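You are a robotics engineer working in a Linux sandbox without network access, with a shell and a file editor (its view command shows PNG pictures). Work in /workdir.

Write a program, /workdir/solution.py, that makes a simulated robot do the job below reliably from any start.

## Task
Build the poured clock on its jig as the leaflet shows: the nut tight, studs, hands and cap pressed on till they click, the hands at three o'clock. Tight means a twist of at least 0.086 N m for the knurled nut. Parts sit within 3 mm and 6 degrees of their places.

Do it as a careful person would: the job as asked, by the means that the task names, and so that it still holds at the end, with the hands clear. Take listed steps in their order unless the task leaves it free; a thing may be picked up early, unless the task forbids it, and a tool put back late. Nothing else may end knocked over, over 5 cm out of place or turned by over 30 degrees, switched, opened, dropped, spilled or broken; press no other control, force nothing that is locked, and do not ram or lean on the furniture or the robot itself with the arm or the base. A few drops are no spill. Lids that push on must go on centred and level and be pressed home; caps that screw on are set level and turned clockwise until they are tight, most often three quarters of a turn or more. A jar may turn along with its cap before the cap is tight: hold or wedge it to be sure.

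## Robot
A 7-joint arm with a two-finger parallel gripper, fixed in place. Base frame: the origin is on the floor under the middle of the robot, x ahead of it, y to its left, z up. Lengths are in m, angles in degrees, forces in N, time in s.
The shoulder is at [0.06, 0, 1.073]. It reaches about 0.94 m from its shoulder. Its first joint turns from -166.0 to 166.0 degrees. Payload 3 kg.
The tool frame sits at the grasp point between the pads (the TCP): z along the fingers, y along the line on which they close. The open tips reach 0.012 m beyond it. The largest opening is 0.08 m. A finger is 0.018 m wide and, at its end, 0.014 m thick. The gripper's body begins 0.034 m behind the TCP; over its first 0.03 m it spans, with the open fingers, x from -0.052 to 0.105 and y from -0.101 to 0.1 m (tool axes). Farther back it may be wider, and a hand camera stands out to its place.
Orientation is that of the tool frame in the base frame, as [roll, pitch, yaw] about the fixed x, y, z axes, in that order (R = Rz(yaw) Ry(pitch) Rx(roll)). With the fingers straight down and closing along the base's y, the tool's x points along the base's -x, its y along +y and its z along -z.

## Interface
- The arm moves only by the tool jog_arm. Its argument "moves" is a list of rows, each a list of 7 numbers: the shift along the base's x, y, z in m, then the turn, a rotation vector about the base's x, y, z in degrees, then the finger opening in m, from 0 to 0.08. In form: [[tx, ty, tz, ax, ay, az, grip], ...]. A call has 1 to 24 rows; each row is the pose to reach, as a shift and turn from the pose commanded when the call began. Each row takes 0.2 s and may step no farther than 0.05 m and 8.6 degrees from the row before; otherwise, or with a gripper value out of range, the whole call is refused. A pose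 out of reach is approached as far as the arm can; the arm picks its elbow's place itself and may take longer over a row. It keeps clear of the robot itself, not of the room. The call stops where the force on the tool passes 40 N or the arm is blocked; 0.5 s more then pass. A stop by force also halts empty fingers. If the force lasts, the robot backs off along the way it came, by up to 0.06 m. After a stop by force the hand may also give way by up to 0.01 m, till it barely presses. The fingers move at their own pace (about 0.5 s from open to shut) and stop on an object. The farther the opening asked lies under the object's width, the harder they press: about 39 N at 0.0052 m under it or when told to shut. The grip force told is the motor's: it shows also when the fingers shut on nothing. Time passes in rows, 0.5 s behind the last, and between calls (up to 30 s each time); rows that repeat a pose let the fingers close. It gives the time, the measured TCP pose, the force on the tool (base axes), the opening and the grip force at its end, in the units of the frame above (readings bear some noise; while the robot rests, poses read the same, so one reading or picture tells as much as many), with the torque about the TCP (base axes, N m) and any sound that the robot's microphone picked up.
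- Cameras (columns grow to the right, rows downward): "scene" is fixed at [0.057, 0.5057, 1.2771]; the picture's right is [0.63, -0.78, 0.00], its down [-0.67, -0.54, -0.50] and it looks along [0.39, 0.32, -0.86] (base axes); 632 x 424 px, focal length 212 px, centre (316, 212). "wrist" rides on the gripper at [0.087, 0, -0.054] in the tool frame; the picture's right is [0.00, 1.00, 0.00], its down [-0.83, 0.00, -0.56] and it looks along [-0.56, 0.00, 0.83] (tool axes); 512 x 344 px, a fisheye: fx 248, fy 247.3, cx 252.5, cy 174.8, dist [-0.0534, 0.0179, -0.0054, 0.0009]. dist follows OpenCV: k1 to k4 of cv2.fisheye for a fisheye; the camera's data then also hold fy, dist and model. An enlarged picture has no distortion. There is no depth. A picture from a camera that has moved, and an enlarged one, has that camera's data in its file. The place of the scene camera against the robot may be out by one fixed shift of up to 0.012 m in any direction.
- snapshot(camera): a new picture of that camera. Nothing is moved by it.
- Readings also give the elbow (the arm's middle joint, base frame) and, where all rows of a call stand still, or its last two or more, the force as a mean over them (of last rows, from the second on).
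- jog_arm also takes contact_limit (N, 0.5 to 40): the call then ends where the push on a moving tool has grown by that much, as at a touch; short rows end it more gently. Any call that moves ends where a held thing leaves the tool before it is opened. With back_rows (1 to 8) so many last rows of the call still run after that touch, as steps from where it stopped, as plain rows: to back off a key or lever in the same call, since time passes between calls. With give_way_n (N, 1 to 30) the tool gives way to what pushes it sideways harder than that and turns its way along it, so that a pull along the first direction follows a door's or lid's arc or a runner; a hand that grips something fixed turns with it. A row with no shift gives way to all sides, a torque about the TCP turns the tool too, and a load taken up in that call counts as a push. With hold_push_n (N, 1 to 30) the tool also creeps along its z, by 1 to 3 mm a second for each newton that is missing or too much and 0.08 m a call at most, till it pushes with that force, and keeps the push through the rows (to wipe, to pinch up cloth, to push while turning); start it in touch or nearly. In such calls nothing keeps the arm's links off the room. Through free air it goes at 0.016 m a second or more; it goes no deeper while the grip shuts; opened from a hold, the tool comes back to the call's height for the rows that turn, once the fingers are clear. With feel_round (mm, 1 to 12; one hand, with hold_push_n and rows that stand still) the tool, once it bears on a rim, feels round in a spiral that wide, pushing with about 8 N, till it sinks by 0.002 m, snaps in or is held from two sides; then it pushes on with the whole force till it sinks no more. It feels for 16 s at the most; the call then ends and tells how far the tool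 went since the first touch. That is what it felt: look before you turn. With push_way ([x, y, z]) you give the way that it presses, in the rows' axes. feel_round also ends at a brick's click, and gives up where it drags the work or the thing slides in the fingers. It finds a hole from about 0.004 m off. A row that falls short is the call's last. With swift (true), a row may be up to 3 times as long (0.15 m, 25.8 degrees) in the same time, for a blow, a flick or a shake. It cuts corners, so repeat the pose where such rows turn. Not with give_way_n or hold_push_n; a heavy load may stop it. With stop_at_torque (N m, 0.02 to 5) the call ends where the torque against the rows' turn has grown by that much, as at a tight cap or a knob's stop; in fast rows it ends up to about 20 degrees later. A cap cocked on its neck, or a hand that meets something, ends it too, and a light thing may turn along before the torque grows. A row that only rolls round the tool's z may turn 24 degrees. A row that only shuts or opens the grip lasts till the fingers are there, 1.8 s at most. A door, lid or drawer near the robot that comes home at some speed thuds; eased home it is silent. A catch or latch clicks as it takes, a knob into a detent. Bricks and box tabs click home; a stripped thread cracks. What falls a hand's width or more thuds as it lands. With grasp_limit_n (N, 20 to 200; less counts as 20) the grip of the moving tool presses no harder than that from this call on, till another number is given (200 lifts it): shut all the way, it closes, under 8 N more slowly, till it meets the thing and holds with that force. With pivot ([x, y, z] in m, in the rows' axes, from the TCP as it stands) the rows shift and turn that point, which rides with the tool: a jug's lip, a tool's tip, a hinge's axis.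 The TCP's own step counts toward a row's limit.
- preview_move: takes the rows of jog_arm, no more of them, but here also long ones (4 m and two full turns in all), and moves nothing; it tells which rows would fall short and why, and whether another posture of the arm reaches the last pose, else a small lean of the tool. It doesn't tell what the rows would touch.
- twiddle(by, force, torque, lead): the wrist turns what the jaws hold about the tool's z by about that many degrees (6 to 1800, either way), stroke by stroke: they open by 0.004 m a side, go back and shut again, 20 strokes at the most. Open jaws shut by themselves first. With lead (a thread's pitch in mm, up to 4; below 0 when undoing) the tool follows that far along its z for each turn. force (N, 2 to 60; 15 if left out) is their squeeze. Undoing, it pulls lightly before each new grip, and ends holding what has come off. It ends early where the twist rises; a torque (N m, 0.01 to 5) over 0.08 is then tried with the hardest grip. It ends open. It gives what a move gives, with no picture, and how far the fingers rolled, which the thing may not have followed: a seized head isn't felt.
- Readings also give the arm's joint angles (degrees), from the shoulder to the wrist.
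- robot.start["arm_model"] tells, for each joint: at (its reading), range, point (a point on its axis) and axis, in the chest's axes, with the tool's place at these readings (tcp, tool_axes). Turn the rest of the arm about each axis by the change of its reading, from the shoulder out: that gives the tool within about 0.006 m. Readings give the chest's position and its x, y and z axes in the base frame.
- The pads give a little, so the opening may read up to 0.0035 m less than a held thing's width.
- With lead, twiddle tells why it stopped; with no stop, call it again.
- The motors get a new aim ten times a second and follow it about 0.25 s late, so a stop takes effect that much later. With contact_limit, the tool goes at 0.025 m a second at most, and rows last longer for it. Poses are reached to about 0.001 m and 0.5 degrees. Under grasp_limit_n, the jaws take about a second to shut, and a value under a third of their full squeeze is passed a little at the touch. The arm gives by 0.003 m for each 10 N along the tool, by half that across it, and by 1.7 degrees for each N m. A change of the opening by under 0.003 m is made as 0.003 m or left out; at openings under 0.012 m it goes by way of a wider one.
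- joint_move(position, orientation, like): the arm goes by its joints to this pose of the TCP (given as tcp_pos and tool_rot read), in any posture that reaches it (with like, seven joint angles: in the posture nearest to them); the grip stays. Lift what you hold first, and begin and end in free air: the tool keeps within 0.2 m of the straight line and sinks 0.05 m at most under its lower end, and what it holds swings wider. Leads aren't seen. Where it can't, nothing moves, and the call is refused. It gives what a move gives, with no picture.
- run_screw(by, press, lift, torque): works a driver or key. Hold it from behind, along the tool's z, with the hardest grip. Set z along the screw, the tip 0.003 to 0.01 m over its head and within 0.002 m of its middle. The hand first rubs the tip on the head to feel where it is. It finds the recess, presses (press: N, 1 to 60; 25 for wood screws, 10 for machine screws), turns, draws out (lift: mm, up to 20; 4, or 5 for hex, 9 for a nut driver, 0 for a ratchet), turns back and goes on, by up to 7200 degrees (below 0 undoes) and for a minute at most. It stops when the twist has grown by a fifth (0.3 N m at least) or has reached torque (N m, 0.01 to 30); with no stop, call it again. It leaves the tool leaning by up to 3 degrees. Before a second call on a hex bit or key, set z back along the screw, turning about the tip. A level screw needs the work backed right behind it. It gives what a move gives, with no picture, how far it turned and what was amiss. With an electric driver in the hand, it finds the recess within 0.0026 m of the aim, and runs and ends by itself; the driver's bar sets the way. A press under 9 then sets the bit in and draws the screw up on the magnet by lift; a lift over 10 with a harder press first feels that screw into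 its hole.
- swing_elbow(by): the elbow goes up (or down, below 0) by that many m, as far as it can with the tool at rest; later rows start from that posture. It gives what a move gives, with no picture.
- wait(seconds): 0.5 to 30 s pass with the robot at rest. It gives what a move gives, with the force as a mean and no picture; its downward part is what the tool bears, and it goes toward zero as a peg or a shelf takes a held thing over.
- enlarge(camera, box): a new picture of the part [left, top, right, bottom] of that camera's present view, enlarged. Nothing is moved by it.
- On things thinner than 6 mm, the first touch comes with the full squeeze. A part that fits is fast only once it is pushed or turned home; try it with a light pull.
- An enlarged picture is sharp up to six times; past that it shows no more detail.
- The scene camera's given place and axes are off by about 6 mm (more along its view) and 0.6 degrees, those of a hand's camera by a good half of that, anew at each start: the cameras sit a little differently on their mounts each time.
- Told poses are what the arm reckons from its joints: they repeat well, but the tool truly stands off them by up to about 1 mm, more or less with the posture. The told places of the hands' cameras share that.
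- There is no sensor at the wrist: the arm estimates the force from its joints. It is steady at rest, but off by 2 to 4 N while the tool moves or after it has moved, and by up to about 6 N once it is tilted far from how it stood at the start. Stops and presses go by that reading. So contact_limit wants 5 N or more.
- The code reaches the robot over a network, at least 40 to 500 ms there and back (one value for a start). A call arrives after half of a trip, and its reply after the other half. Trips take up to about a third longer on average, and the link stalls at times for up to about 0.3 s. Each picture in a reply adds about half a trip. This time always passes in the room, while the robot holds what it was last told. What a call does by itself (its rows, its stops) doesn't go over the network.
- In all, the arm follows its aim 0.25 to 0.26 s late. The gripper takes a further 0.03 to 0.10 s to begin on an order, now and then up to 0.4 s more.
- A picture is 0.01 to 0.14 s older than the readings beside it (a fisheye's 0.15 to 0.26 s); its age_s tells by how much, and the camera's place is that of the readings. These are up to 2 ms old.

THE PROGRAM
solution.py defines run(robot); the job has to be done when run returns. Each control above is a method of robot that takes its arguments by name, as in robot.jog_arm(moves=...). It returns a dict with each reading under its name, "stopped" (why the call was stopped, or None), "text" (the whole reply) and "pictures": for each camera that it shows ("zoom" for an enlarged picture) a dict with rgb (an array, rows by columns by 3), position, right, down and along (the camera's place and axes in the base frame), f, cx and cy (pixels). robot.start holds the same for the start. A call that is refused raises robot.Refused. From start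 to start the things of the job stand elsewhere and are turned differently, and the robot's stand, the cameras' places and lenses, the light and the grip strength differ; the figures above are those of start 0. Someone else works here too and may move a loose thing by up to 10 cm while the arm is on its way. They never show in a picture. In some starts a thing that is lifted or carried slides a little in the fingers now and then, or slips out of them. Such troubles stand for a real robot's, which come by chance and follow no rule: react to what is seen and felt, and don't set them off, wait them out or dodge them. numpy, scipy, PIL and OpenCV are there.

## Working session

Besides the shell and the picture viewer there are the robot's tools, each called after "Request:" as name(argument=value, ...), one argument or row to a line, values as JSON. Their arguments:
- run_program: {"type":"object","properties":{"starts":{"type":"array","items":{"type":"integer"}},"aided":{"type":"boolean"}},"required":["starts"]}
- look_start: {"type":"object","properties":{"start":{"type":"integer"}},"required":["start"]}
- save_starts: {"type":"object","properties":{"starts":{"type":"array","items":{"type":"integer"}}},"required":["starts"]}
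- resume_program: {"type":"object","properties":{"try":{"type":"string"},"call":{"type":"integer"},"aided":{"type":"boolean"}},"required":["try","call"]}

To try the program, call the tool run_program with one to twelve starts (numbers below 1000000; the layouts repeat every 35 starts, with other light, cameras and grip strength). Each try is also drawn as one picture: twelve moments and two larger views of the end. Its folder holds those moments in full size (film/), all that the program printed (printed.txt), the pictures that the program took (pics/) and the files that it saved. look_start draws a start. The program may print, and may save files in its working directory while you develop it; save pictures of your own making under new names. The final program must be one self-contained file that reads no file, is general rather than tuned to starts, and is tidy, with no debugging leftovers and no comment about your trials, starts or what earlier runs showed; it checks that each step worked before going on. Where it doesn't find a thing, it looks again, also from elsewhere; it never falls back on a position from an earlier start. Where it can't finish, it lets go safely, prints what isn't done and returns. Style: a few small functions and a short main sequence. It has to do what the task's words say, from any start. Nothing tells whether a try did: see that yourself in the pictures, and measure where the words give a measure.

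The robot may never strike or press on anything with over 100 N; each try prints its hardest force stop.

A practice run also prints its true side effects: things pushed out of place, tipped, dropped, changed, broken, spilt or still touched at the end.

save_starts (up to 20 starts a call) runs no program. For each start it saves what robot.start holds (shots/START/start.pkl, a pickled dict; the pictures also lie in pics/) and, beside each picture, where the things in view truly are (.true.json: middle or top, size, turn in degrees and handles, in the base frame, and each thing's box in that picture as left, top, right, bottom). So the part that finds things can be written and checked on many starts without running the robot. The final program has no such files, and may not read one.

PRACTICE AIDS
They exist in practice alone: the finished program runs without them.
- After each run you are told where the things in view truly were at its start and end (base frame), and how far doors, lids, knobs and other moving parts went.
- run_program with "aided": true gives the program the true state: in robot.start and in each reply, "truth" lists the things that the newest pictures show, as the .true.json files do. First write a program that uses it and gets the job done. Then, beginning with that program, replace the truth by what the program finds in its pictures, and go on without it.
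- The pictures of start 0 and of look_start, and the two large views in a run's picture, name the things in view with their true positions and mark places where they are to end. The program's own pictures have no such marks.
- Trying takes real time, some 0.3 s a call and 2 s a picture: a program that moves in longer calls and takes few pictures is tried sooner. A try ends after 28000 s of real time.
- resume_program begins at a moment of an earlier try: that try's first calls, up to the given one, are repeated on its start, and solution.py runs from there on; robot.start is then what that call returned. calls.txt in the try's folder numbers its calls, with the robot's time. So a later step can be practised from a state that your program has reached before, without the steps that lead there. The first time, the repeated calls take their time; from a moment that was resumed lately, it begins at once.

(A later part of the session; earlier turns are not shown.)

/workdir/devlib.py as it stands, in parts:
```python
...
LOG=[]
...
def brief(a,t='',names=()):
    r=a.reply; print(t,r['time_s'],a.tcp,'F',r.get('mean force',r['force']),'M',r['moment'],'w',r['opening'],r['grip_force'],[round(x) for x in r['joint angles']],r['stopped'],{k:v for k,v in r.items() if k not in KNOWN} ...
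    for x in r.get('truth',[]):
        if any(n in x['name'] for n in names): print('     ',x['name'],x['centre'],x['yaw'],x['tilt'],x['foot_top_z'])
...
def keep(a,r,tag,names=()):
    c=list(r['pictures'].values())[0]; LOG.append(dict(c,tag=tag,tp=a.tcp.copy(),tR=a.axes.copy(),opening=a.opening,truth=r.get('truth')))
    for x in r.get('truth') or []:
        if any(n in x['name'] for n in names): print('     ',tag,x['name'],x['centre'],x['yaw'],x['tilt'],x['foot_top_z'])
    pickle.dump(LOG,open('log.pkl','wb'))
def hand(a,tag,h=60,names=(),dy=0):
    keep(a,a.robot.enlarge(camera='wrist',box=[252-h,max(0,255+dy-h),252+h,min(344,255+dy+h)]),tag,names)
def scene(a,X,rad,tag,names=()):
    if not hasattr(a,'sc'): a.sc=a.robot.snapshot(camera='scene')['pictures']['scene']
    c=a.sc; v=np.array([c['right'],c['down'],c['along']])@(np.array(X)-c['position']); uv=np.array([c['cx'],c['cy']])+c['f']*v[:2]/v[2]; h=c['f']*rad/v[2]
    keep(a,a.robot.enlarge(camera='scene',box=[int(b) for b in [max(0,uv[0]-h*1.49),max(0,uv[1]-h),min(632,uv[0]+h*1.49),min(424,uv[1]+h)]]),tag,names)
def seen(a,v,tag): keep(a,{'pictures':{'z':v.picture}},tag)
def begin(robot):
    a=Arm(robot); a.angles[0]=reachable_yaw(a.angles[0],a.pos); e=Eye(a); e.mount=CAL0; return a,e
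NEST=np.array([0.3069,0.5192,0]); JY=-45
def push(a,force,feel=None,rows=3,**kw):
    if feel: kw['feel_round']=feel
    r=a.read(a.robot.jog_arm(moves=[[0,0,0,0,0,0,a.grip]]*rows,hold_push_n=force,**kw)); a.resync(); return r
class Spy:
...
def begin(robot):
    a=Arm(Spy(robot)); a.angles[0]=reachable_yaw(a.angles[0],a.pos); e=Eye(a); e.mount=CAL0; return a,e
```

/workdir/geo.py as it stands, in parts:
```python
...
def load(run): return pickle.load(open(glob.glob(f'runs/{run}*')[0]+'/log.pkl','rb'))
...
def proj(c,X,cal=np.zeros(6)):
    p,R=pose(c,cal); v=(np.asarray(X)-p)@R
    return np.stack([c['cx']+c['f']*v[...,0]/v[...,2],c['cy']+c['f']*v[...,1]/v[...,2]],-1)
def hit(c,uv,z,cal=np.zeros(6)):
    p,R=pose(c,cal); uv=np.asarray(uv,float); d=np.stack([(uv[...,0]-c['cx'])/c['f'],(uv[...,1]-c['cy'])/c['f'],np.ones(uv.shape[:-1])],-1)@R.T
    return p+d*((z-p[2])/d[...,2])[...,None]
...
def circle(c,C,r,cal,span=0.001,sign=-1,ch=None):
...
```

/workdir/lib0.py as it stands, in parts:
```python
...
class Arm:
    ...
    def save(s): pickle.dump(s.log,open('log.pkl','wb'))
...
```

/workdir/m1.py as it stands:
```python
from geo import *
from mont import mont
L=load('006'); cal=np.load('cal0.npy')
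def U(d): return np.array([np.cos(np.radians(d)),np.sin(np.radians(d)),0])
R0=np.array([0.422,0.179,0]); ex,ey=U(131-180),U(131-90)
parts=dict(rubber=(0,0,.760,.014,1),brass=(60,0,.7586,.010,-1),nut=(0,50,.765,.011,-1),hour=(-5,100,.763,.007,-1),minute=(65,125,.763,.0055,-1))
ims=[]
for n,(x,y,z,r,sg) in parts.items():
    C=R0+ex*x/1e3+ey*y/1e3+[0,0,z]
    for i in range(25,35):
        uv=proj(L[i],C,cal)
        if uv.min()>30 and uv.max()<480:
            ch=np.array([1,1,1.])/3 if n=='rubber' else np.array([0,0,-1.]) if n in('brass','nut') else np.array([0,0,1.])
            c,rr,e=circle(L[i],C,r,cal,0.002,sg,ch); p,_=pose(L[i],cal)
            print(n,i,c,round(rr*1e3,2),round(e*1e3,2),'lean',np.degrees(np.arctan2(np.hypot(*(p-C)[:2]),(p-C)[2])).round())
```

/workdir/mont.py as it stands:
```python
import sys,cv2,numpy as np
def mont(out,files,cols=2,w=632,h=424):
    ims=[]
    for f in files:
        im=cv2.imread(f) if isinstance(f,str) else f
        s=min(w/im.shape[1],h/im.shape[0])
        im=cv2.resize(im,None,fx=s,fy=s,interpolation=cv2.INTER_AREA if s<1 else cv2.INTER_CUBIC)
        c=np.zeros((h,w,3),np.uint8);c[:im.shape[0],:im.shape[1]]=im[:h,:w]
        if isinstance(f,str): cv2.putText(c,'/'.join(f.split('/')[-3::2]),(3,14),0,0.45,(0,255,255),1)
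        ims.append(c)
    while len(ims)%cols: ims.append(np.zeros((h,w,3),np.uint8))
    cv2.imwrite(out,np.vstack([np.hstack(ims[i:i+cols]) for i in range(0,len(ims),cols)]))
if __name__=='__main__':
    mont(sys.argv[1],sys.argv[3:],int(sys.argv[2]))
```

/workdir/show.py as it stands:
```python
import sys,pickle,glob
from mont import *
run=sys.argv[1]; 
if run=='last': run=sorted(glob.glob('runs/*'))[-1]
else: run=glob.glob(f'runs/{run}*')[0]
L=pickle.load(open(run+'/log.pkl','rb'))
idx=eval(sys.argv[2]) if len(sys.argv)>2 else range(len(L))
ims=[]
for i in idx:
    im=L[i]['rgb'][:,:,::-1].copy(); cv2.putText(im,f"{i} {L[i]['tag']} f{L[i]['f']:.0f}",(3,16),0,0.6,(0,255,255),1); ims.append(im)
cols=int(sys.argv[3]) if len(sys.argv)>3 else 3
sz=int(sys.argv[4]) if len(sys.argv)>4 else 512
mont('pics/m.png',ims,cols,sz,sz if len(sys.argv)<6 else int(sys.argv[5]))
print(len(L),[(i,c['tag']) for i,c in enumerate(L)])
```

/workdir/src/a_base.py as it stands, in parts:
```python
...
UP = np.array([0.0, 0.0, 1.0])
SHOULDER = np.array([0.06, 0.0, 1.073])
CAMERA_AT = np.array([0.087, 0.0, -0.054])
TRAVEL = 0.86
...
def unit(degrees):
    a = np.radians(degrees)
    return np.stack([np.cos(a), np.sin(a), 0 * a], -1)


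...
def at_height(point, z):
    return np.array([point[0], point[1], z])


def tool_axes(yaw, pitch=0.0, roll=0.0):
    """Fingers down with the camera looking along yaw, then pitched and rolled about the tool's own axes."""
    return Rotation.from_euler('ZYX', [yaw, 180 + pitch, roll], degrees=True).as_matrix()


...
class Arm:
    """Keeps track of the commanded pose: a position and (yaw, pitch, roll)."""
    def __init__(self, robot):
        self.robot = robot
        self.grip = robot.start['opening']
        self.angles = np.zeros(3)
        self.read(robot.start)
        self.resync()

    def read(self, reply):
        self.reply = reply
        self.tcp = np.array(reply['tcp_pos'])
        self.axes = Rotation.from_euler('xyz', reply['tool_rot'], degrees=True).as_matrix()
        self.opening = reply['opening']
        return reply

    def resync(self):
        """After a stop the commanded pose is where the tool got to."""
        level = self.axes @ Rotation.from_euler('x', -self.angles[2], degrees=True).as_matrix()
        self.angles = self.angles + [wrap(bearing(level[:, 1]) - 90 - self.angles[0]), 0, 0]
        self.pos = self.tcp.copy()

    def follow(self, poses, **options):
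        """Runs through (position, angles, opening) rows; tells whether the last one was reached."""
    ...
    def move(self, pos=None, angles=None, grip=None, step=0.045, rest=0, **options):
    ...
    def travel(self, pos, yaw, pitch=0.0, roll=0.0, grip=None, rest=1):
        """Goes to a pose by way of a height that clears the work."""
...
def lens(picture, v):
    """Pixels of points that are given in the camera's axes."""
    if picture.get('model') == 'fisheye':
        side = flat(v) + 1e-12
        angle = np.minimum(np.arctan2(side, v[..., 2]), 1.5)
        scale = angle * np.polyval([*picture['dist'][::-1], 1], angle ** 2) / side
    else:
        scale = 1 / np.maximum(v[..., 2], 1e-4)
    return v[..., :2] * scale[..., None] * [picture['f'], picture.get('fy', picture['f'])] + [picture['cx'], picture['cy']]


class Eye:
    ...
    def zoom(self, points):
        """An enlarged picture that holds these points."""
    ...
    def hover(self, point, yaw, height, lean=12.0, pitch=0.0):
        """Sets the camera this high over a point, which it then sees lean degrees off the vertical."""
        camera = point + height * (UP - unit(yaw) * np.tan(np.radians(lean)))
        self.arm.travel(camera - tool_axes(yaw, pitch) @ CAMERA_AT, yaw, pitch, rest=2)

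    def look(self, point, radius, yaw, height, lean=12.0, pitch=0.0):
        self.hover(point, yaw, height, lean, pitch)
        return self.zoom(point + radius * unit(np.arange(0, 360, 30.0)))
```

```bash
cd /workdir; cat > x2.py <<'E'
def run(robot):
    a,e=begin(robot); rng=np.random.default_rng(0)
    H=np.array([0.1499,0.677,0.78]); P=np.array([0.4932,0.248,0.763])
    for X in (H,P):
      for yaw in (-20,45,110,190):
        e.hover(X,yaw,0.15,10); p=a.pos.copy()
        for k in range(3):
            if k: a.move(p+rng.normal(size=3)*0.01); a.move(p,rest=2 if k==1 else 0,step=0.045 if k==1 else 0.002)
            t0=a.tcp.copy(); R0=a.axes.copy(); v=e.zoom(X+0.012*unit(np.arange(0,360,30.))); seen(a,v,f'{yaw}')
            a.read(robot.wait(seconds=0.5)); t1=a.tcp.copy(); LOG[-1].update(t1=t1,R1=a.axes.copy(),cmd=p.copy(),X=X,q=a.reply['joint angles'])
            if k==0:
                v=e.zoom(X+0.012*unit(np.arange(0,360,30.))); seen(a,v,f'{yaw}b'); a.read(robot.wait(seconds=2));LOG[-1].update(t1=a.tcp.copy(),R1=a.axes.copy(),cmd=p.copy(),X=X,q=a.reply['joint angles'])
    pickle.dump(LOG,open('log.pkl','wb'))
E
cat src/a_base.py devlib.py x2.py > solution.py
cat > m6.py <<'E'
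from geo import *
cal=np.load('cal0.npy'); K=load('012')
for c in K:
    face=c['X'][2]>0.77
    C,r,e=circle(c,c['X'],0.0062 if face else 0.007,cal,0.0013,-1,None if face else np.array([0,0,1.]))
    d=np.array(c['position'])-c['tp']-c['tR']@[0.0865,0,-0.0536]
    print(c['tag'].ljust(5),'tcp-cmd',((c['tp']-c['cmd'])*1e3).round(1),'t1-t0',((c['t1']-c['tp'])*1e3).round(1),'cam-tcp',(d*1e3).round(1),'seen',((C-c['X'])*1e3)[:2].round(2),'via tcp',((C-c['X']-d)*1e3)[:2].round(2),round(e*1e3,2))
E
```

```text
(no output)
```

Request:
run_program(
  starts=[0],
  aided=true,
)

```text
start 0: the program ran to its end; ended at 148 s after 106 calls; force stops 0; side effects: none; picture: runs/012_start0/film.png
truly, at the start (base frame, m): clock movement middle [0.196, 0.361, 0.769], turned 120.0 degrees; heart clock face middle [0.145, 0.674, 0.776], turned -61.0 degrees; rubber washer middle [0.422, 0.179, 0.758], turned 131.0 degrees; brass washer middle [0.461, 0.133, 0.758], turned 131.0 degrees; gold hour stud middle [0.373, 0.443, 0.752], turned -68.0 degrees; gold hour stud middle [0.424, 0.426, 0.748], turned -3.0 degrees; gold hour stud middle [0.381, 0.284, 0.755], turned 138.0 degrees; gold hour stud middle [0.406, 0.261, 0.755], turned 138.0 degrees; white hour stud middle [0.411, 0.461, 0.748], turned 143.0 degrees; white hour stud middle [0.379, 0.33, 0.755], turned 138.0 degrees; white hour stud middle [0.403, 0.308, 0.755], turned 138.0 degrees; white hour stud middle [0.428, 0.286, 0.755], turned 138.0 degrees; white hour stud middle [0.516, 0.438, 0.748], turned -48.0 degrees; white hour stud middle [0.505, 0.496, 0.748], turned -2.0 degrees; white hour stud middle [0.557, 0.446, 0.748], turned 76.0 degrees; white hour stud middle [0.45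, 0.311, 0.755], turned 138.0 degrees
truly, at the end (base frame, m): clock movement middle [0.196, 0.361, 0.769], turned 120.0 degrees; heart clock face middle [0.145, 0.674, 0.776], turned -61.0 degrees; rubber washer middle [0.422, 0.179, 0.758], turned 131.0 degrees; brass washer middle [0.461, 0.133, 0.758], turned 131.0 degrees; gold hour stud middle [0.373, 0.443, 0.752], turned -68.0 degrees; gold hour stud middle [0.424, 0.426, 0.748], turned -3.0 degrees; gold hour stud middle [0.381, 0.284, 0.755], turned 138.0 degrees; gold hour stud middle [0.406, 0.261, 0.755], turned 138.0 degrees; white hour stud middle [0.411, 0.461, 0.748], turned 143.0 degrees; white hour stud middle [0.379, 0.33, 0.755], turned 138.0 degrees; white hour stud middle [0.403, 0.308, 0.755], turned 138.0 degrees; white hour stud middle [0.428, 0.286, 0.755], turned 138.0 degrees; white hour stud middle [0.516, 0.438, 0.748], turned -48.0 degrees; white hour stud middle [0.505, 0.496, 0.748], turned -2.0 degrees; white hour stud middle [0.557, 0.446, 0.748], turned 76.0 degrees; white hour stud middle [0.45, 0.311, 0.755], turned 138.0 degrees
```

```bash
cd /workdir; python3 m6.py
```

```text
-20   tcp-cmd [ 0.  -0.2  0.1] t1-t0 [ 0.1 -0.1  0. ] cam-tcp [-0.7  0.6 -0.1] seen [0.29 0.13] via tcp [ 1.03 -0.5 ] 0.03
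-20b  tcp-cmd [ 0.1 -0.3  0.1] t1-t0 [0. 0. 0.] cam-tcp [-0.8  0.7 -0.1] seen [0.24 0.17] via tcp [ 1.09 -0.56] 0.03
-20   tcp-cmd [ 0.3 -0.3 -0.4] t1-t0 [0. 0. 0.] cam-tcp [-0.9  0.6  0.3] seen [0.18 0.22] via tcp [ 1.13 -0.41] 0.03
-20   tcp-cmd [-0.1 -0.1  0.3] t1-t0 [ 0.  -0.1  0. ] cam-tcp [-0.8  0.6 -0.2] seen [0.22 0.25] via tcp [ 1.07 -0.38] 0.03
45    tcp-cmd [ 0.2  0.1 -0.1] t1-t0 [0.1 0.  0.1] cam-tcp [-0.9  0.2  0.1] seen [-0.05  0.31] via tcp [0.81 0.12] 0.03
45b   tcp-cmd [ 0.3  0.1 -0. ] t1-t0 [0. 0. 0.] cam-tcp [-0.9  0.3  0.2] seen [-0.1  0.3] via tcp [0.8  0.04] 0.03
45    tcp-cmd [ 0.2 -0.2 -0.7] t1-t0 [0.1 0.1 0. ] cam-tcp [-0.6  0.3 -0. ] seen [-0.18  0.17] via tcp [ 0.42 -0.09] 0.03
45    tcp-cmd [-0.  -0.2 -0.3] t1-t0 [-0.2  0.   0.2] cam-tcp [-1.2  0.4  0.1] seen [-0.34  0.22] via tcp [ 0.83 -0.17] 0.03
110   tcp-cmd [-0.2 -0.2 -0.3] t1-t0 [0.  0.  0.1] cam-tcp [-0.8  0.2  0.1] seen [-0.61  0.05] via tcp [ 0.23 -0.19] 0.03
110b  tcp-cmd [-0.2 -0.2 -0.2] t1-t0 [0. 0. 0.] cam-tcp [-0.7  0.3 -0.1] seen [-0.55  0.01] via tcp [ 0.14 -0.28] 0.03
110   tcp-cmd [ 0.5 -0.4 -0.8] t1-t0 [-0.2  0.   0. ] cam-tcp [-1.   0.4  0.4] seen [-0.63  0.07] via tcp [ 0.36 -0.32] 0.03
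110   tcp-cmd [-0.7 -0.1  0.1] t1-t0 [0.1 0.  0. ] cam-tcp [-0.6  0.1 -0.1] seen [-0.53  0.02] via tcp [ 0.1  -0.12] 0.03
190   tcp-cmd [0.3 0.2 0.3] t1-t0 [0. 0. 0.] cam-tcp [-0.6  0.4 -0. ] seen [-0.31 -0.39] via tcp [ 0.33 -0.74] 0.03
190b  tcp-cmd [0.3 0.2 0.3] t1-t0 [0. 0. 0.] cam-tcp [-0.6  0.4 -0. ] seen [-0.32 -0.39] via tcp [ 0.33 -0.74] 0.03
190   tcp-cmd [ 0.  -0.4 -0.7] t1-t0 [0.1 0.  0. ] cam-tcp [-0.5  0.6  0.2] seen [-0.44 -0.3 ] via tcp [ 0.1  -0.85] 0.03
190   tcp-cmd [-0.1 -0.6 -0.3] t1-t0 [0.2 0.  0.1] cam-tcp [-0.4  0.3  0.3] seen [-0.35 -0.34] via tcp [ 0.1 -0.6] 0.03
-20   tcp-cmd [-0.4 -0.3 -0. ] t1-t0 [0.  0.  0.1] cam-tcp [-0.9  0.4  0.1] seen [ 0.06 -0.02] via tcp [ 0.99 -0.38] 0.12
-20b  tcp-cmd [-0.4 -0.3  0.1] t1-t0 [0. 0. 0.] cam-tcp [-0.9  0.4  0. ] seen [ 0.06 -0.04] via tcp [ 0.99 -0.4 ] 0.12
-20   tcp-cmd [ 0.3 -0.3 -0.1] t1-t0 [0. 0. 0.] cam-tcp [-0.8  0.4  0. ] seen [ 0.15 -0.05] via tcp [ 0.98 -0.41] 0.1
-20   tcp-cmd [ 0.1  0.3 -0.4] t1-t0 [-0.1  0.   0.1] cam-tcp [-1.   0.3 -0.1] seen [ 0.03 -0.11] via tcp [ 1.07 -0.37] 0.1
45    tcp-cmd [ 0.1 -0.   0.3] t1-t0 [0. 0. 0.] cam-tcp [-1.1  0.3 -0.2] seen [-0.22  0.07] via tcp [ 0.88 -0.26] 0.1
45b   tcp-cmd [ 0.1 -0.   0.3] t1-t0 [0. 0. 0.] cam-tcp [-1.1  0.3 -0.2] seen [-0.23  0.06] via tcp [ 0.87 -0.27] 0.1
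45    tcp-cmd [ 0.1  0.2 -0.5] t1-t0 [0.  0.  0.1] cam-tcp [-0.9  0.2 -0.1] seen [-0.06 -0.11] via tcp [ 0.84 -0.34] 0.1
45    tcp-cmd [-0.   0.2 -0. ] t1-t0 [0.1 0.1 0.2] cam-tcp [-0.9  0.4  0.1] seen [-0.04 -0.07] via tcp [ 0.86 -0.5 ] 0.11
110   tcp-cmd [ 0.  -0.1  0.1] t1-t0 [0.1 0.  0. ] cam-tcp [-0.4  0.3 -0.1] seen [ 0.1  -0.19] via tcp [ 0.54 -0.48] 0.08
110b  tcp-cmd [ 0.1 -0.1  0.1] t1-t0 [0. 0. 0.] cam-tcp [-0.4  0.3 -0.1] seen [ 0.11 -0.15] via tcp [ 0.51 -0.5 ] 0.08
110   tcp-cmd [-0.2  0.  -0.1] t1-t0 [ 0.  -0.1 -0.1] cam-tcp [-0.4  0.3 -0.1] seen [ 0.18 -0.13] via tcp [ 0.58 -0.47] 0.07
110   tcp-cmd [ 0.   0.4 -0.1] t1-t0 [ 0.1 -0.1  0. ] cam-tcp [-0.2  0.2 -0.1] seen [ 0.2  -0.21] via tcp [ 0.4  -0.46] 0.07
190   tcp-cmd [0.3 0.5 0.3] t1-t0 [0. 0. 0.] cam-tcp [-0.6  0.2 -0.2] seen [ 0.14 -0.5 ] via tcp [ 0.72 -0.68] 0.06
190b  tcp-cmd [0.3 0.5 0.3] t1-t0 [0. 0. 0.] cam-tcp [-0.6  0.2 -0.1] seen [ 0.12 -0.5 ] via tcp [ 0.7  -0.68] 0.05
190   tcp-cmd [-0.1  0.   0.1] t1-t0 [0.1 0.  0. ] cam-tcp [-0.5  0.4  0. ] seen [ 0.08 -0.47] via tcp [ 0.56 -0.85] 0.05
190   tcp-cmd [ 0.2  0.  -0.4] t1-t0 [ 0.  -0.1  0. ] cam-tcp [-0.6  0.2  0.1] seen [ 0.04 -0.39] via tcp [ 0.62 -0.57] 0.07
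```

```bash
cd /workdir; cat > m7.py <<'E'
from geo import *
L=load('006')[:7]+load('012')[:16]; cal=np.load('cal0.npy'); O=[]
H=np.array([0.1499,0.677,0.78]); a=np.radians(-60.7+30*np.arange(12)); P=np.r_[[H],H+0.06*np.c_[np.cos(a),np.sin(a),0*a]]
for i,c in enumerate(L):
    for j,X in enumerate(P):
        uv=proj(c,X,cal)
        if 25<uv.min() and uv.max()<487:
            C,r,e=circle(c,X,0.0046 if j else 0.0062,cal,0.0013)
            if e<1e-4: O.append((i,j,proj(c,C,cal)))
print(len(O),[round(c['f']) for c in L[:8]])
for free in (0,1):
    def res(x):
        Q=x[8:].reshape(-1,3)
        return np.r_[np.concatenate([(proj(L[i],Q[j],x[:6])+x[6:8]*1e3*free-uv)/L[i]['f']*170*(1 if i<7 else 1) for i,j,uv in O]),(x[10::3].mean()-0.78)*1e5,x[6:8]*1e-3]
    s=least_squares(res,np.r_[cal,0,0,P.ravel()],x_scale=1e-3); print(s.x[:3]*1e3,np.degrees(s.x[3:6]),s.x[6:8]*1e3,np.std(s.fun))
    r=s.fun[:-3].reshape(-1,2)
    print(np.array([r[[o[0]==i for o in O]].mean(0) for i in range(len(L))]).round(2).T)
    if free: np.save('cal0b.npy',s.x[:8])
def res(x):
    Q=x[6:].reshape(-1,3)
    return np.r_[np.concatenate([(proj(L[i],Q[j],x[:6])-0.5-uv)/L[i]['f']*170 for i,j,uv in O]),(x[8::3].mean()-0.78)*1e5]
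s=least_squares(res,np.r_[cal,P.ravel()],x_scale=1e-3); print('-0.5',s.x[:6].round(7).tolist(),np.degrees(s.x[3:6]),np.std(s.fun),s.x[6:9])
E
python3 m7.py; python3 -c "
import pickle,numpy as np
from scipy.spatial.transform import Rotation as R
for s in range(20):
    d=pickle.load(open(f'/workdir/shots/{s}/start.pkl','rb')); c=d['pictures']['wrist']; A=R.from_euler('xyz',d['tool_rot'],degrees=True).as_matrix()
    print(s,((c['position']-np.array(d['tcp_pos']))@A*1e3).round(1),(np.array(c['along'])@A).round(3),(np.array(c['right'])@A).round(3),c['f'],c['cx'],c['cy'])
"
```

```text
104 [450, 437, 616, 267, 453, 453, 453, 1910]
[-0.5618 -1.0669 -2.7563] [0.0363 0.3563 0.0999] [-0. -0.] 0.11504358523958803
[[ 0.1  -0.09 -0.19  0.17  0.1   0.02  0.07 -0.2  -0.22 -0.25 -0.3  -0.02 -0.04  0.01 -0.17 -0.26 -0.21 -0.27 -0.18 -0.18 -0.17 -0.04 -0.11]
 [-0.06  0.07 -0.05  0.1  -0.06  0.05  0.05 -0.24 -0.17 -0.07 -0.11 -0.21 -0.15  0.04  0.14 -0.09 -0.02 -0.12 -0.02 -0.03 -0.03 -0.17 -0.06]]
[-0.5361 -1.3077 -2.5734] [0.0533 0.2489 0.1255] [-0.8095 -0.6169] 0.07279892237383685
[[ 0.1  -0.12 -0.09 -0.01  0.08 -0.03  0.02 -0.01 -0.03 -0.07 -0.11  0.14  0.11  0.16 -0.02 -0.1  -0.05 -0.12 -0.03  0.02  0.02  0.16  0.08]
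 [-0.1   0.04  0.01  0.02 -0.04  0.05  0.03 -0.12 -0.05  0.05  0.01 -0.11 -0.05  0.14  0.24 -0.02  0.05 -0.06  0.05  0.02  0.01 -0.12 -0.01]]
-0.5 [-0.0005447, -0.0012599, -0.0026068, 0.0008898, 0.0050536, 0.0020169] [0.051  0.2896 0.1156] 0.0792559685197041 [0.1497 0.6769 0.7802]
0 [ 87.2   0.3 -53.4] [-0.563 -0.     0.827] [-0.001  1.     0.   ] 248.0 252.5 174.8
1 [ 86.8   1.5 -53.4] [-0.561  0.     0.828] [0.001 1.    0.   ] 248.0 252.5 174.8
2 [ 86.7  -0.7 -53.7] [-0.562  0.001  0.827] [ 0.     1.    -0.001] 248.0 252.5 174.8
3 [ 88.2  -0.1 -53.6] [-0.564  0.001  0.826] [-0.     1.    -0.001] 248.0 252.5 174.8
4 [ 86.8  -1.3 -53.5] [-0.563 -0.001  0.826] [-0.001  1.     0.   ] 248.0 252.5 174.8
5 [ 85.6   0.3 -53.6] [-0.563  0.001  0.826] [0.001 1.    0.   ] 248.0 252.5 174.8
6 [ 87.2  -1.1 -53.7] [-0.564  0.     0.826] [-0.     1.    -0.001] 248.0 252.5 174.8
7 [ 87.3  -1.2 -53.6] [-0.562 -0.     0.827] [-0.  1.  0.] 248.0 252.5 174.8
8 [ 87.5  -0.6 -53.7] [-0.562  0.     0.827] [0.001 1.    0.   ] 248.0 252.5 174.8
9 [ 87.2   1.1 -53.4] [-0.562  0.     0.827] [ 0.  1. -0.] 248.0 252.5 174.8
10 [ 87.5   0.1 -53.3] [-0.563 -0.001  0.827] [-0.     1.     0.001] 248.0 252.5 174.8
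11 [ 87.6   0.7 -53.7] [-0.562 -0.001  0.827] [0.    1.    0.001] 248.0 252.5 174.8
12 [ 85.8  -0.8 -53.6] [-0.562  0.     0.827] [0.001 1.    0.   ] 248.0 252.5 174.8
13 [ 86.4  -1.1 -53.6] [-0.562  0.     0.827] [-0.001  1.    -0.001] 248.0 252.5 174.8
14 [ 86.3  -0.7 -53.5] [-0.56  -0.     0.828] [0. 1. 0.] 248.0 252.5 174.8
15 [ 85.9  -0.6 -53.7] [-0.563 -0.     0.827] [0.001 1.    0.   ] 248.0 252.5 174.8
16 [ 85.8   0.1 -53.5] [-0.562  0.001  0.827] [ 0.001  1.    -0.001] 248.0 252.5 174.8
17 [ 85.9   0.6 -53.9] [-0.562  0.001  0.827] [ 0.002  1.    -0.   ] 248.0 252.5 174.8
18 [ 87.4   1.  -53.4] [-0.561 -0.     0.828] [-0.001  1.    -0.   ] 248.0 252.5 174.8
19 [ 87.3  -0.5 -53.8] [-0.561  0.001  0.828] [ 0.002  1.    -0.   ] 248.0 252.5 174.8
```

```bash
cd /workdir; python3 - <<'E'
s=open('src/a_base.py').read()
s=s.replace("CAMERA_AT = np.array([0.087, 0.0, -0.054])","CAMERA_AT = np.array([0.0866, 0.0, -0.0536])")
s=s.replace("""        self.angles = np.zeros(3)
        self.read(robot.start)""","""        self.angles, self.offset = np.zeros(3), np.zeros(3)
        self.read(robot.start)""")
s=s.replace("self.tcp = np.array(reply['tcp_pos'])","self.tcp = reply['tcp_pos'] + self.offset")
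s=s.replace("+ [picture['cx'], picture['cy']]","+ [picture['cx'] - 0.5, picture['cy'] - 0.5]")
open('src/a_base.py','w').write(s)
import re
s=open('devlib.py').read()
s=re.sub(r"CAL0=np.array\(.*\)","CAL0=np.array([-0.0005447, -0.0012599, -0.0026068, 0.0008898, 0.0050536, 0.0020169])",s)
s=s.replace("a=Arm(Spy(robot)); a.angles[0]","a=Arm(Spy(robot)); a.offset=np.array([-0.00075,0.00035,0]); a.read(robot.start); a.resync(); a.angles[0]")
open('devlib.py','w').write(s)
s=open('geo.py').read()
s=s.replace("c['cx']+c['f']*v[...,0]/v[...,2],c['cy']+","c['cx']-.5+c['f']*v[...,0]/v[...,2],c['cy']-.5+").replace("(uv[...,0]-c['cx'])/c['f'],(uv[...,1]-c['cy'])/c['f']","(uv[...,0]+.5-c['cx'])/c['f'],(uv[...,1]+.5-c['cy'])/c['f']")
open('geo.py','w').write(s)
import numpy as np; np.save('cal0.npy',[-0.0005447, -0.0012599, -0.0026068, 0.0008898, 0.0050536, 0.0020169])
E
python3 m1.py | grep -E "lean (5|8|14)\.0"
cat > x1.py <<'E'
def run(robot):
    a,e=begin(robot); M=np.array([0.2032,0.3658,0]); N=('movement','rubber')
    y1=20.0; y2=y1+195
    a.travel(at_height(M,0.82),y1,grip=0.03); a.move(at_height(M,0.771),step=0.01,rest=2,contact_limit=8); brief(a,'at')
    a.move(grip=0,rest=3); brief(a,'shut')
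    a.move(at_height(M,0.84),step=0.02,rest=1); brief(a,'lift')
    if a.opening<0.003: return
    a.travel(at_height(NEST,0.80),y2); brief(a,'over')
    if a.opening<0.003: return
    a.move(at_height(NEST,0.7955),step=0.002); brief(a,'near')
    r=push(a,10,3); brief(a,'felt'); hand(a,'felt',90,N)
    a.move(grip=0.03,rest=2);  brief(a,'open'); a.move(a.pos+0.06*UP); brief(a,'up')
    seen(a,e.look(at_height(NEST,0.77),0.06,135,0.16),'nest'); 
    R=np.array([0.4208,0.1791,0])
    a.resync()
    a.travel(at_height(R,0.79),131-90,grip=0.036); a.move(at_height(R,0.7675),step=0.005,rest=2,contact_limit=8); brief(a,'rub'); hand(a,'rub',60,N)
    a.move(grip=0.0255,rest=5); brief(a,'shut'); hand(a,'shut',60,N)
    a.move(at_height(R,0.80),step=0.01,rest=1); brief(a,'lift'); hand(a,'lift',60,N)
    a.travel(at_height(NEST,0.83),135); brief(a,'over'); hand(a,'over',60,N)
    a.move(at_height(NEST,0.7875),step=0.003,contact_limit=6); brief(a,'down'); hand(a,'down',60,N)
    if a.tcp[2]>0.789:
        r=push(a,6,3); brief(a,'felt'); hand(a,'felt',60,N)
    a.move(grip=0.045,rest=2); hand(a,'open',60,N); a.move(at_height(NEST,0.86)); brief(a,'up')
    seen(a,e.look(at_height(NEST,0.77),0.06,45,0.16),'nest'); a.move(rest=1); brief(a,'end')
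E
cat src/a_base.py devlib.py x1.py > solution.py
```

```text
rubber 27 [0.4209 0.1786 0.76  ] 14.08 0.07 lean 14.0
brass 27 [0.4601 0.1333 0.7586] 10.06 0.07 lean 14.0
hour 31 [0.4933 0.2477 0.763 ] 7.13 0.07 lean 8.0
minute 33 [0.5579 0.2114 0.763 ] 7.06 0.02 lean 5.0
```

Request:
run_program(
  starts=[0],
  aided=true,
)

```text
start 0: the program ran to its end; ended at 75 s after 38 calls; force stops 0; side effects: none; picture: runs/013_start0/film.png
truly, at the start (base frame, m): clock movement middle [0.196, 0.361, 0.769], turned 120.0 degrees; heart clock face middle [0.145, 0.674, 0.776], turned -61.0 degrees; rubber washer middle [0.422, 0.179, 0.758], turned 131.0 degrees; brass washer middle [0.461, 0.133, 0.758], turned 131.0 degrees; gold hour stud middle [0.373, 0.443, 0.752], turned -68.0 degrees; gold hour stud middle [0.424, 0.426, 0.748], turned -3.0 degrees; gold hour stud middle [0.381, 0.284, 0.755], turned 138.0 degrees; gold hour stud middle [0.406, 0.261, 0.755], turned 138.0 degrees; white hour stud middle [0.411, 0.461, 0.748], turned 143.0 degrees; white hour stud middle [0.379, 0.33, 0.755], turned 138.0 degrees; white hour stud middle [0.403, 0.308, 0.755], turned 138.0 degrees; white hour stud middle [0.428, 0.286, 0.755], turned 138.0 degrees; white hour stud middle [0.516, 0.438, 0.748], turned -48.0 degrees; white hour stud middle [0.505, 0.496, 0.748], turned -2.0 degrees; white hour stud middle [0.557, 0.446, 0.748], turned 76.0 degrees; white hour stud middle [0.45, 0.311, 0.755], turned 138.0 degrees
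truly, at the end (base frame, m): clock movement middle [0.315, 0.527, 0.787], turned -45.0 degrees; heart clock face middle [0.145, 0.674, 0.776], turned -61.0 degrees; rubber washer middle [0.308, 0.519, 0.775], turned -135.0 degrees; brass washer middle [0.461, 0.133, 0.758], turned 131.0 degrees; gold hour stud middle [0.373, 0.443, 0.752], turned -68.0 degrees; gold hour stud middle [0.424, 0.426, 0.748], turned -3.0 degrees; gold hour stud middle [0.381, 0.284, 0.755], turned 138.0 degrees; gold hour stud middle [0.406, 0.261, 0.755], turned 138.0 degrees; white hour stud middle [0.411, 0.461, 0.748], turned 143.0 degrees; white hour stud middle [0.379, 0.33, 0.755], turned 138.0 degrees; white hour stud middle [0.403, 0.308, 0.755], turned 138.0 degrees; white hour stud middle [0.428, 0.286, 0.755], turned 138.0 degrees; white hour stud middle [0.516, 0.438, 0.748], turned -48.0 degrees; white hour stud middle [0.505, 0.496, 0.748], turned -2.0 degrees; white hour stud middle [0.557, 0.446, 0.748], turned 76.0 degrees; white hour stud middle [0.45, 0.311, 0.755], turned 138.0 degrees
M [-0.11, -0.25, -0.21] w 0.007 39.4 [15, 47, 48, 117, -54, 41, -116] stopped in row 3: it sank and bears again, or is held from two sides; the commanded pose is now the measured one {'the tool went since the first touch': [0.0006, 0.0, -0.0044], 'stopped in row 3': 'it sank and bears again, or is held from two sides; the commanded pose is now the measured one'}
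      felt clock movement [0.316, 0.526, 0.787] -45.0 1 [0.758, 0.817]
      felt rubber washer [0.422, 0.179, 0.758] 131.0 0 [0.757, 0.76]
open 37.1 [0.3078 0.5188 0.7894] F [-2.26, 0.2, 0.11] M [-0.11, -0.26, -0.2] w 0.03 0.0 [15, 47, 48, 117, -54, 41, -116] None {}
up 38.3 [0.3079 0.5185 0.8492] F [-0.2, -0.7, -0.8] M [0.11, -0.18, -0.33] w 0.03 0.0 [10, 40, 55, 119, -48, 45, -119] None {}
rub 49.9 [0.4211 0.1795 0.767 ] F [0.13, -0.54, 0.11] M [0.04, 0.06, 0.01] w 0.0359 0.1 [6, 21, 14, 151, -33, 10, 10] None {}
      rub clock movement [0.315, 0.527, 0.787] -45.0 0 [0.758, 0.816]
      rub rubber washer [0.422, 0.179, 0.758] 131.0 0 [0.757, 0.76]
shut 52.8 [0.4211 0.1794 0.7671] F [0.07, -0.48, 0.08] M [0.05, 0.07, 0.01] w 0.0273 14.2 [6, 21, 14, 151, -33, 10, 10] None {}
      shut clock movement [0.315, 0.527, 0.787] -45.0 0 [0.758, 0.816]
      shut rubber washer [0.422, 0.179, 0.759] 131.0 4 [0.757, 0.762]
lift 55.1 [0.421  0.1787 0.7997] F [-0.1, -0.4, -0.7] M [-0.06, 0.0, -0.08] w 0.0273 14.2 [-1, 14, 22, 154, -24, 14, 3] None {}
      lift clock movement [0.315, 0.527, 0.787] -45.0 0 [0.758, 0.816]
      lift rubber washer [0.422, 0.178, 0.792] 131.0 4 [0.79, 0.795]
over 61.2 [0.3067 0.5196 0.8297] F [-0.2, -0.2, -0.5] M [-0.1, 0.1, -0.15] w 0.0273 14.4 [23, 35, 41, 120, -38, 38, -45] None {}
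      over clock movement [0.315, 0.527, 0.787] -45.0 0 [0.758, 0.816]
      over rubber washer [0.308, 0.519, 0.822] -135.0 4 [0.82, 0.825]
down 65.5 [0.3067 0.5196 0.7876] F [0.3, -0.2, 0.6] M [-0.05, 0.09, 0.04] w 0.0273 14.1 [26, 40, 37, 118, -43, 35, -42] None {}
      down clock movement [0.315, 0.527, 0.787] -45.0 0 [0.758, 0.816]
      down rubber washer [0.308, 0.519, 0.78] -135.0 4 [0.778, 0.783]
      open clock movement [0.315, 0.527, 0.787] -45.0 0 [0.758, 0.816]
      open rubber washer [0.308, 0.519, 0.775] -135.0 0 [0.774, 0.777]
up 69.2 [0.3074 0.5189 0.8596] F [-0.4, -0.2, -0.9] M [0.05, -0.02, -0.08] w 0.0452 0.1 [20, 32, 45, 121, -35, 41, -47] None {}
end 74.5 [0.3445 0.556  0.8762] F [-0.4, -0.34, -0.34] M [0.03, 0.19, -0.22] w 0.0452 0.0 [37, 31, 27, 110, -21, 45, 31] None {}
```

```bash
cd /workdir; head -c 1800 runs/013*/printed.txt; python3 show.py last "range(len(L))" 5 360
```

```text
at 8.1 [0.2034 0.3657 0.7713] F [-0.82, 0.45, 0.0] M [-0.01, -0.06, -0.15] w 0.0296 0.0 [40, 20, 20, 153, -39, 11, 77] None {}
shut 10.0 [0.2036 0.3657 0.7713] F [-0.8, 0.36, 0.14] M [-0.02, -0.05, -0.18] w 0.007 38.7 [40, 20, 20, 153, -39, 11, 77] None {}
lift 11.8 [0.2031 0.3658 0.8399] F [-0.6, -0.5, -1.0] M [0.03, 0.11, -0.26] w 0.007 38.8 [23, 5, 43, 157, -10, 19, 56] None {}
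over 20.9 [0.3067 0.5191 0.7996] F [-1.4, 0.4, 0.0] M [-0.2, -0.25, -0.16] w 0.007 39.2 [15, 46, 50, 117, -54, 43, -116] None {}
near 22.3 [0.3068 0.5189 0.7952] F [-1.0, 0.3, -0.6] M [0.0, 0.01, -0.09] w 0.007 39.1 [15, 46, 49, 117, -54, 43, -116] None {}
  # 12 jog_arm 35.0 [0.3083, 0.5187, 0.7894] w 0.007 stopped in row 3: it sank and bears again, or is held from two sides; the commanded pose is now the measured o {'the tool went since the first touch': [0.0006, 0.0, -0.0044]}
felt 35.0 [0.3076 0.5191 0.7894] F [-1.37, -1.17, 7.02] M [-0.11, -0.25, -0.21] w 0.007 39.4 [15, 47, 48, 117, -54, 41, -116] stopped in row 3: it sank and bears again, or is held from two sides; the commanded pose is now the measured one {'the tool went since the first touch': [0.0006, 0.0, -0.0044], 'stopped in row 3': 'it sank and bears again, or is held from two sides; the commanded pose is now the measured one'}
      felt clock movement [0.316, 0.526, 0.787] -45.0 1 [0.758, 0.817]
      felt rubber washer [0.422, 0.179, 0.758] 131.0 0 [0.757, 0.76]
open 37.1 [0.3078 0.5188 0.7894] F [-2.26, 0.2, 0.11] M [-0.11, -0.26, -0.2] w 0.03 0.0 [15, 47, 48, 117, -54, 41, -116] None {}
up 38.3 [0.3079 0.5185 0.8492] F [-0.2, -0.7, -0.8] M [0.11, -0.18, -0.33] w 0.03 0.0 [10, 40, 55, 119, -48, 45, -119] None {}
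rub 49.9 [0.4211 0.1795 0.767 ] F [0.13, -0.54, 0.11] M [0.04, 0.06, 0.01] w 0.0359 0.1 [6, 21, 14, 151, -33, 10, 9 [(0, 'felt'), (1, 'nest'), (2, 'rub'), (3, 'shut'), (4, 'lift'), (5, 'over'), (6, 'down'), (7, 'open'), (8, 'nest')]
```

View /workdir/pics/m.png

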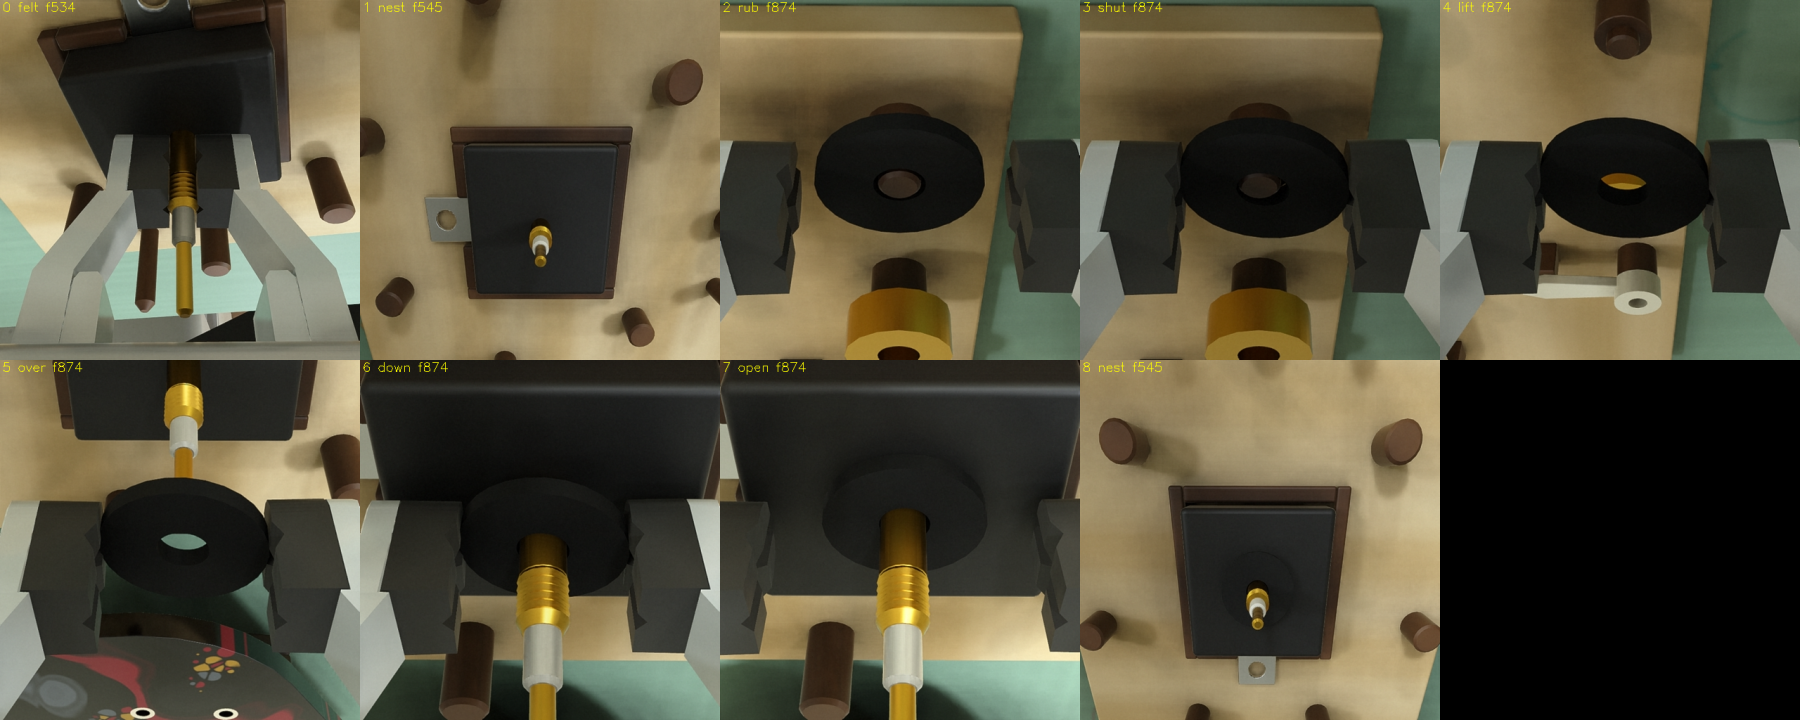

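```bash
cd /workdir; tail -3 runs/013*/calls.txt; cat >> devlib.py <<'E'
def scoop(C,up,slope,w):
    ang=np.array([up+90,0,90-slope]); A=tool_axes(*ang); n=A[:,1]*np.sign(A[2,1])
    return C+0.008*A[:,2]+w/2*n,ang,w
E
cat > x3.py <<'E'
def run(robot):
    a,e=begin(robot); N=('heart',)
    H=np.array([0.1497,0.6769,0.772]); up=29.3; u=unit(up)
    def C(th): return H+0.04*u+0.131*(-np.cos(np.radians(th))*u+np.sin(np.radians(th))*UP)
    def S(th,t,w): return scoop(C(th),up,t,w)
    def seg(A,B,n): return [S(*(np.array(A)+(np.array(B)-A)*min(1,k/n))) for k in range(1,n+2)]
    def shots(t):
        brief(a,t,N); keep(a,robot.enlarge(camera='wrist',box=[112,20,392,300]),t,N); keep(a,robot.enlarge(camera='wrist',box=[192,10,312,130]),t); keep(a,robot.enlarge(camera='wrist',box=[192,120,312,240]),t); keep(a,robot.enlarge(camera='wrist',box=[192,220,312,340]),t)
    p,ang,w=scoop(C(0)-0.045*u-0.0015*UP,up,48,0.05)
    a.travel(p+0.10*UP,*ang,grip=w); a.move(p+0.02*UP); a.move(p,step=0.005,contact_limit=8)
    a.move(p+0.045*u,step=0.005,rest=2)
    a.follow(seg((0,48,0.05),(8,42,0.04),8)+seg((8,42,0.04),(12,37,0.028),6))
    p,ang,w=S(12,37,0.02); a.follow([(p,ang,0.0)]*6); brief(a,'pinch')
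    a.follow([(p,R,0.0) for p,R,w in seg((12,37,0.02),(22,25,0.009),10)]); brief(a,'22')
    a.move(at_height(a.pos,0.875),[up+90,0,80],step=0.008,rest=2); shots('level'); scene(a,H+0.08*UP,0.13,'s')
    if a.opening<0.003: return
    a.move(at_height(NEST-0.083*unit(45),0.86),[135,0,80],step=0.02,rest=2); shots('over'); scene(a,at_height(NEST,0.83),0.13,'s');  keep(a,robot.snapshot(camera='wrist'),'wide'); a.move(rest=1)
E
cat src/a_base.py devlib.py x3.py > solution.py
```

```text
36 72.8 s jog_arm
37 73.1 s enlarge
38 74.5 s jog_arm
```

Request:
resume_program(
  try="013_start0",
  call=38,
  aided=true,
)

```text
start 0: the program ran to its end; ended at 107 s after 23 calls; force stops 0; side effects: hc face is still touched; picture: runs/014_start0/film.png
truly, at the start (base frame, m): clock movement middle [0.196, 0.361, 0.769], turned 120.0 degrees; heart clock face middle [0.145, 0.674, 0.776], turned -61.0 degrees; rubber washer middle [0.422, 0.179, 0.758], turned 131.0 degrees; brass washer middle [0.461, 0.133, 0.758], turned 131.0 degrees; gold hour stud middle [0.373, 0.443, 0.752], turned -68.0 degrees; gold hour stud middle [0.424, 0.426, 0.748], turned -3.0 degrees; gold hour stud middle [0.381, 0.284, 0.755], turned 138.0 degrees; gold hour stud middle [0.406, 0.261, 0.755], turned 138.0 degrees; white hour stud middle [0.411, 0.461, 0.748], turned 143.0 degrees; white hour stud middle [0.379, 0.33, 0.755], turned 138.0 degrees; white hour stud middle [0.403, 0.308, 0.755], turned 138.0 degrees; white hour stud middle [0.428, 0.286, 0.755], turned 138.0 degrees; white hour stud middle [0.516, 0.438, 0.748], turned -48.0 degrees; white hour stud middle [0.505, 0.496, 0.748], turned -2.0 degrees; white hour stud middle [0.557, 0.446,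 0.748], turned 76.0 degrees; white hour stud middle [0.45, 0.311, 0.755], turned 138.0 degrees
truly, at the end (base frame, m): clock movement middle [0.315, 0.527, 0.787], turned -45.0 degrees; heart clock face middle [0.304, 0.514, 0.847], turned -46.0 degrees; rubber washer middle [0.308, 0.519, 0.775], turned -135.0 degrees; brass washer middle [0.461, 0.133, 0.758], turned 131.0 degrees; gold hour stud middle [0.373, 0.443, 0.752], turned -68.0 degrees; gold hour stud middle [0.424, 0.426, 0.748], turned -3.0 degrees; gold hour stud middle [0.381, 0.284, 0.755], turned 138.0 degrees; gold hour stud middle [0.406, 0.261, 0.755], turned 138.0 degrees; white hour stud middle [0.411, 0.461, 0.748], turned 143.0 degrees; white hour stud middle [0.379, 0.33, 0.755], turned 138.0 degrees; white hour stud middle [0.403, 0.308, 0.755], turned 138.0 degrees; white hour stud middle [0.428, 0.286, 0.755], turned 138.0 degrees; white hour stud middle [0.516, 0.438, 0.748], turned -48.0 degrees; white hour stud middle [0.505, 0.496, 0.748], turned -2.0 degrees; white hour stud middle [0.557, 0.446, 0.748], turned 76.0 degrees; white hour stud middle [0.45, 0.311, 0.755], turned 138.0 degrees
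pinch 90.9 [0.0848 0.6411 0.8057] F [2.15, 0.96, 6.92] M [0.29, -0.91, 0.01] w 0.0148 39.2 [80, 41, 19, 110, -96, 59, 50] None {}
22 93.9 [0.0867 0.6423 0.8231] F [1.1, -0.2, 3.0] M [0.42, -0.37, 0.04] w 0.0082 39.4 [85, 41, 17, 110, -101, 68, 55] None {}
level 96.5 [0.0861 0.6421 0.875 ] F [-0.88, -0.02, -0.63] M [0.16, 0.31, -0.36] w 0.0078 38.7 [90, 38, 15, 113, -105, 81, 59] None {}
      heart clock face [0.154, 0.678, 0.863] -61.0 10 [0.842, 0.883]
      level heart clock face [0.154, 0.678, 0.863] -61.0 10 [0.842, 0.883]
over 103.1 [0.2475 0.4614 0.8595] F [-0.01, 0.55, -0.73] M [-0.1, 0.4, -0.35] w 0.0078 39.1 [76, 19, 3, 151, -144, 73, 83] None {}
      heart clock face [0.304, 0.514, 0.847] -46.0 10 [0.826, 0.867]
      over heart clock face [0.304, 0.514, 0.847] -46.0 10 [0.826, 0.867]
```

```bash
cd /workdir; ls runs; python3 show.py last "range(len(L))" 5 380
```

```text
001_start0
003_start17
004_start0
005_start0
006_start0
007_start0
008_start0
009_start0
010_start0
011_start0
012_start0
013_start0
014_start0
11 [(0, 'level'), (1, 'level'), (2, 'level'), (3, 'level'), (4, 's'), (5, 'over'), (6, 'over'), (7, 'over'), (8, 'over'), (9, 's'), (10, 'wide')]
```

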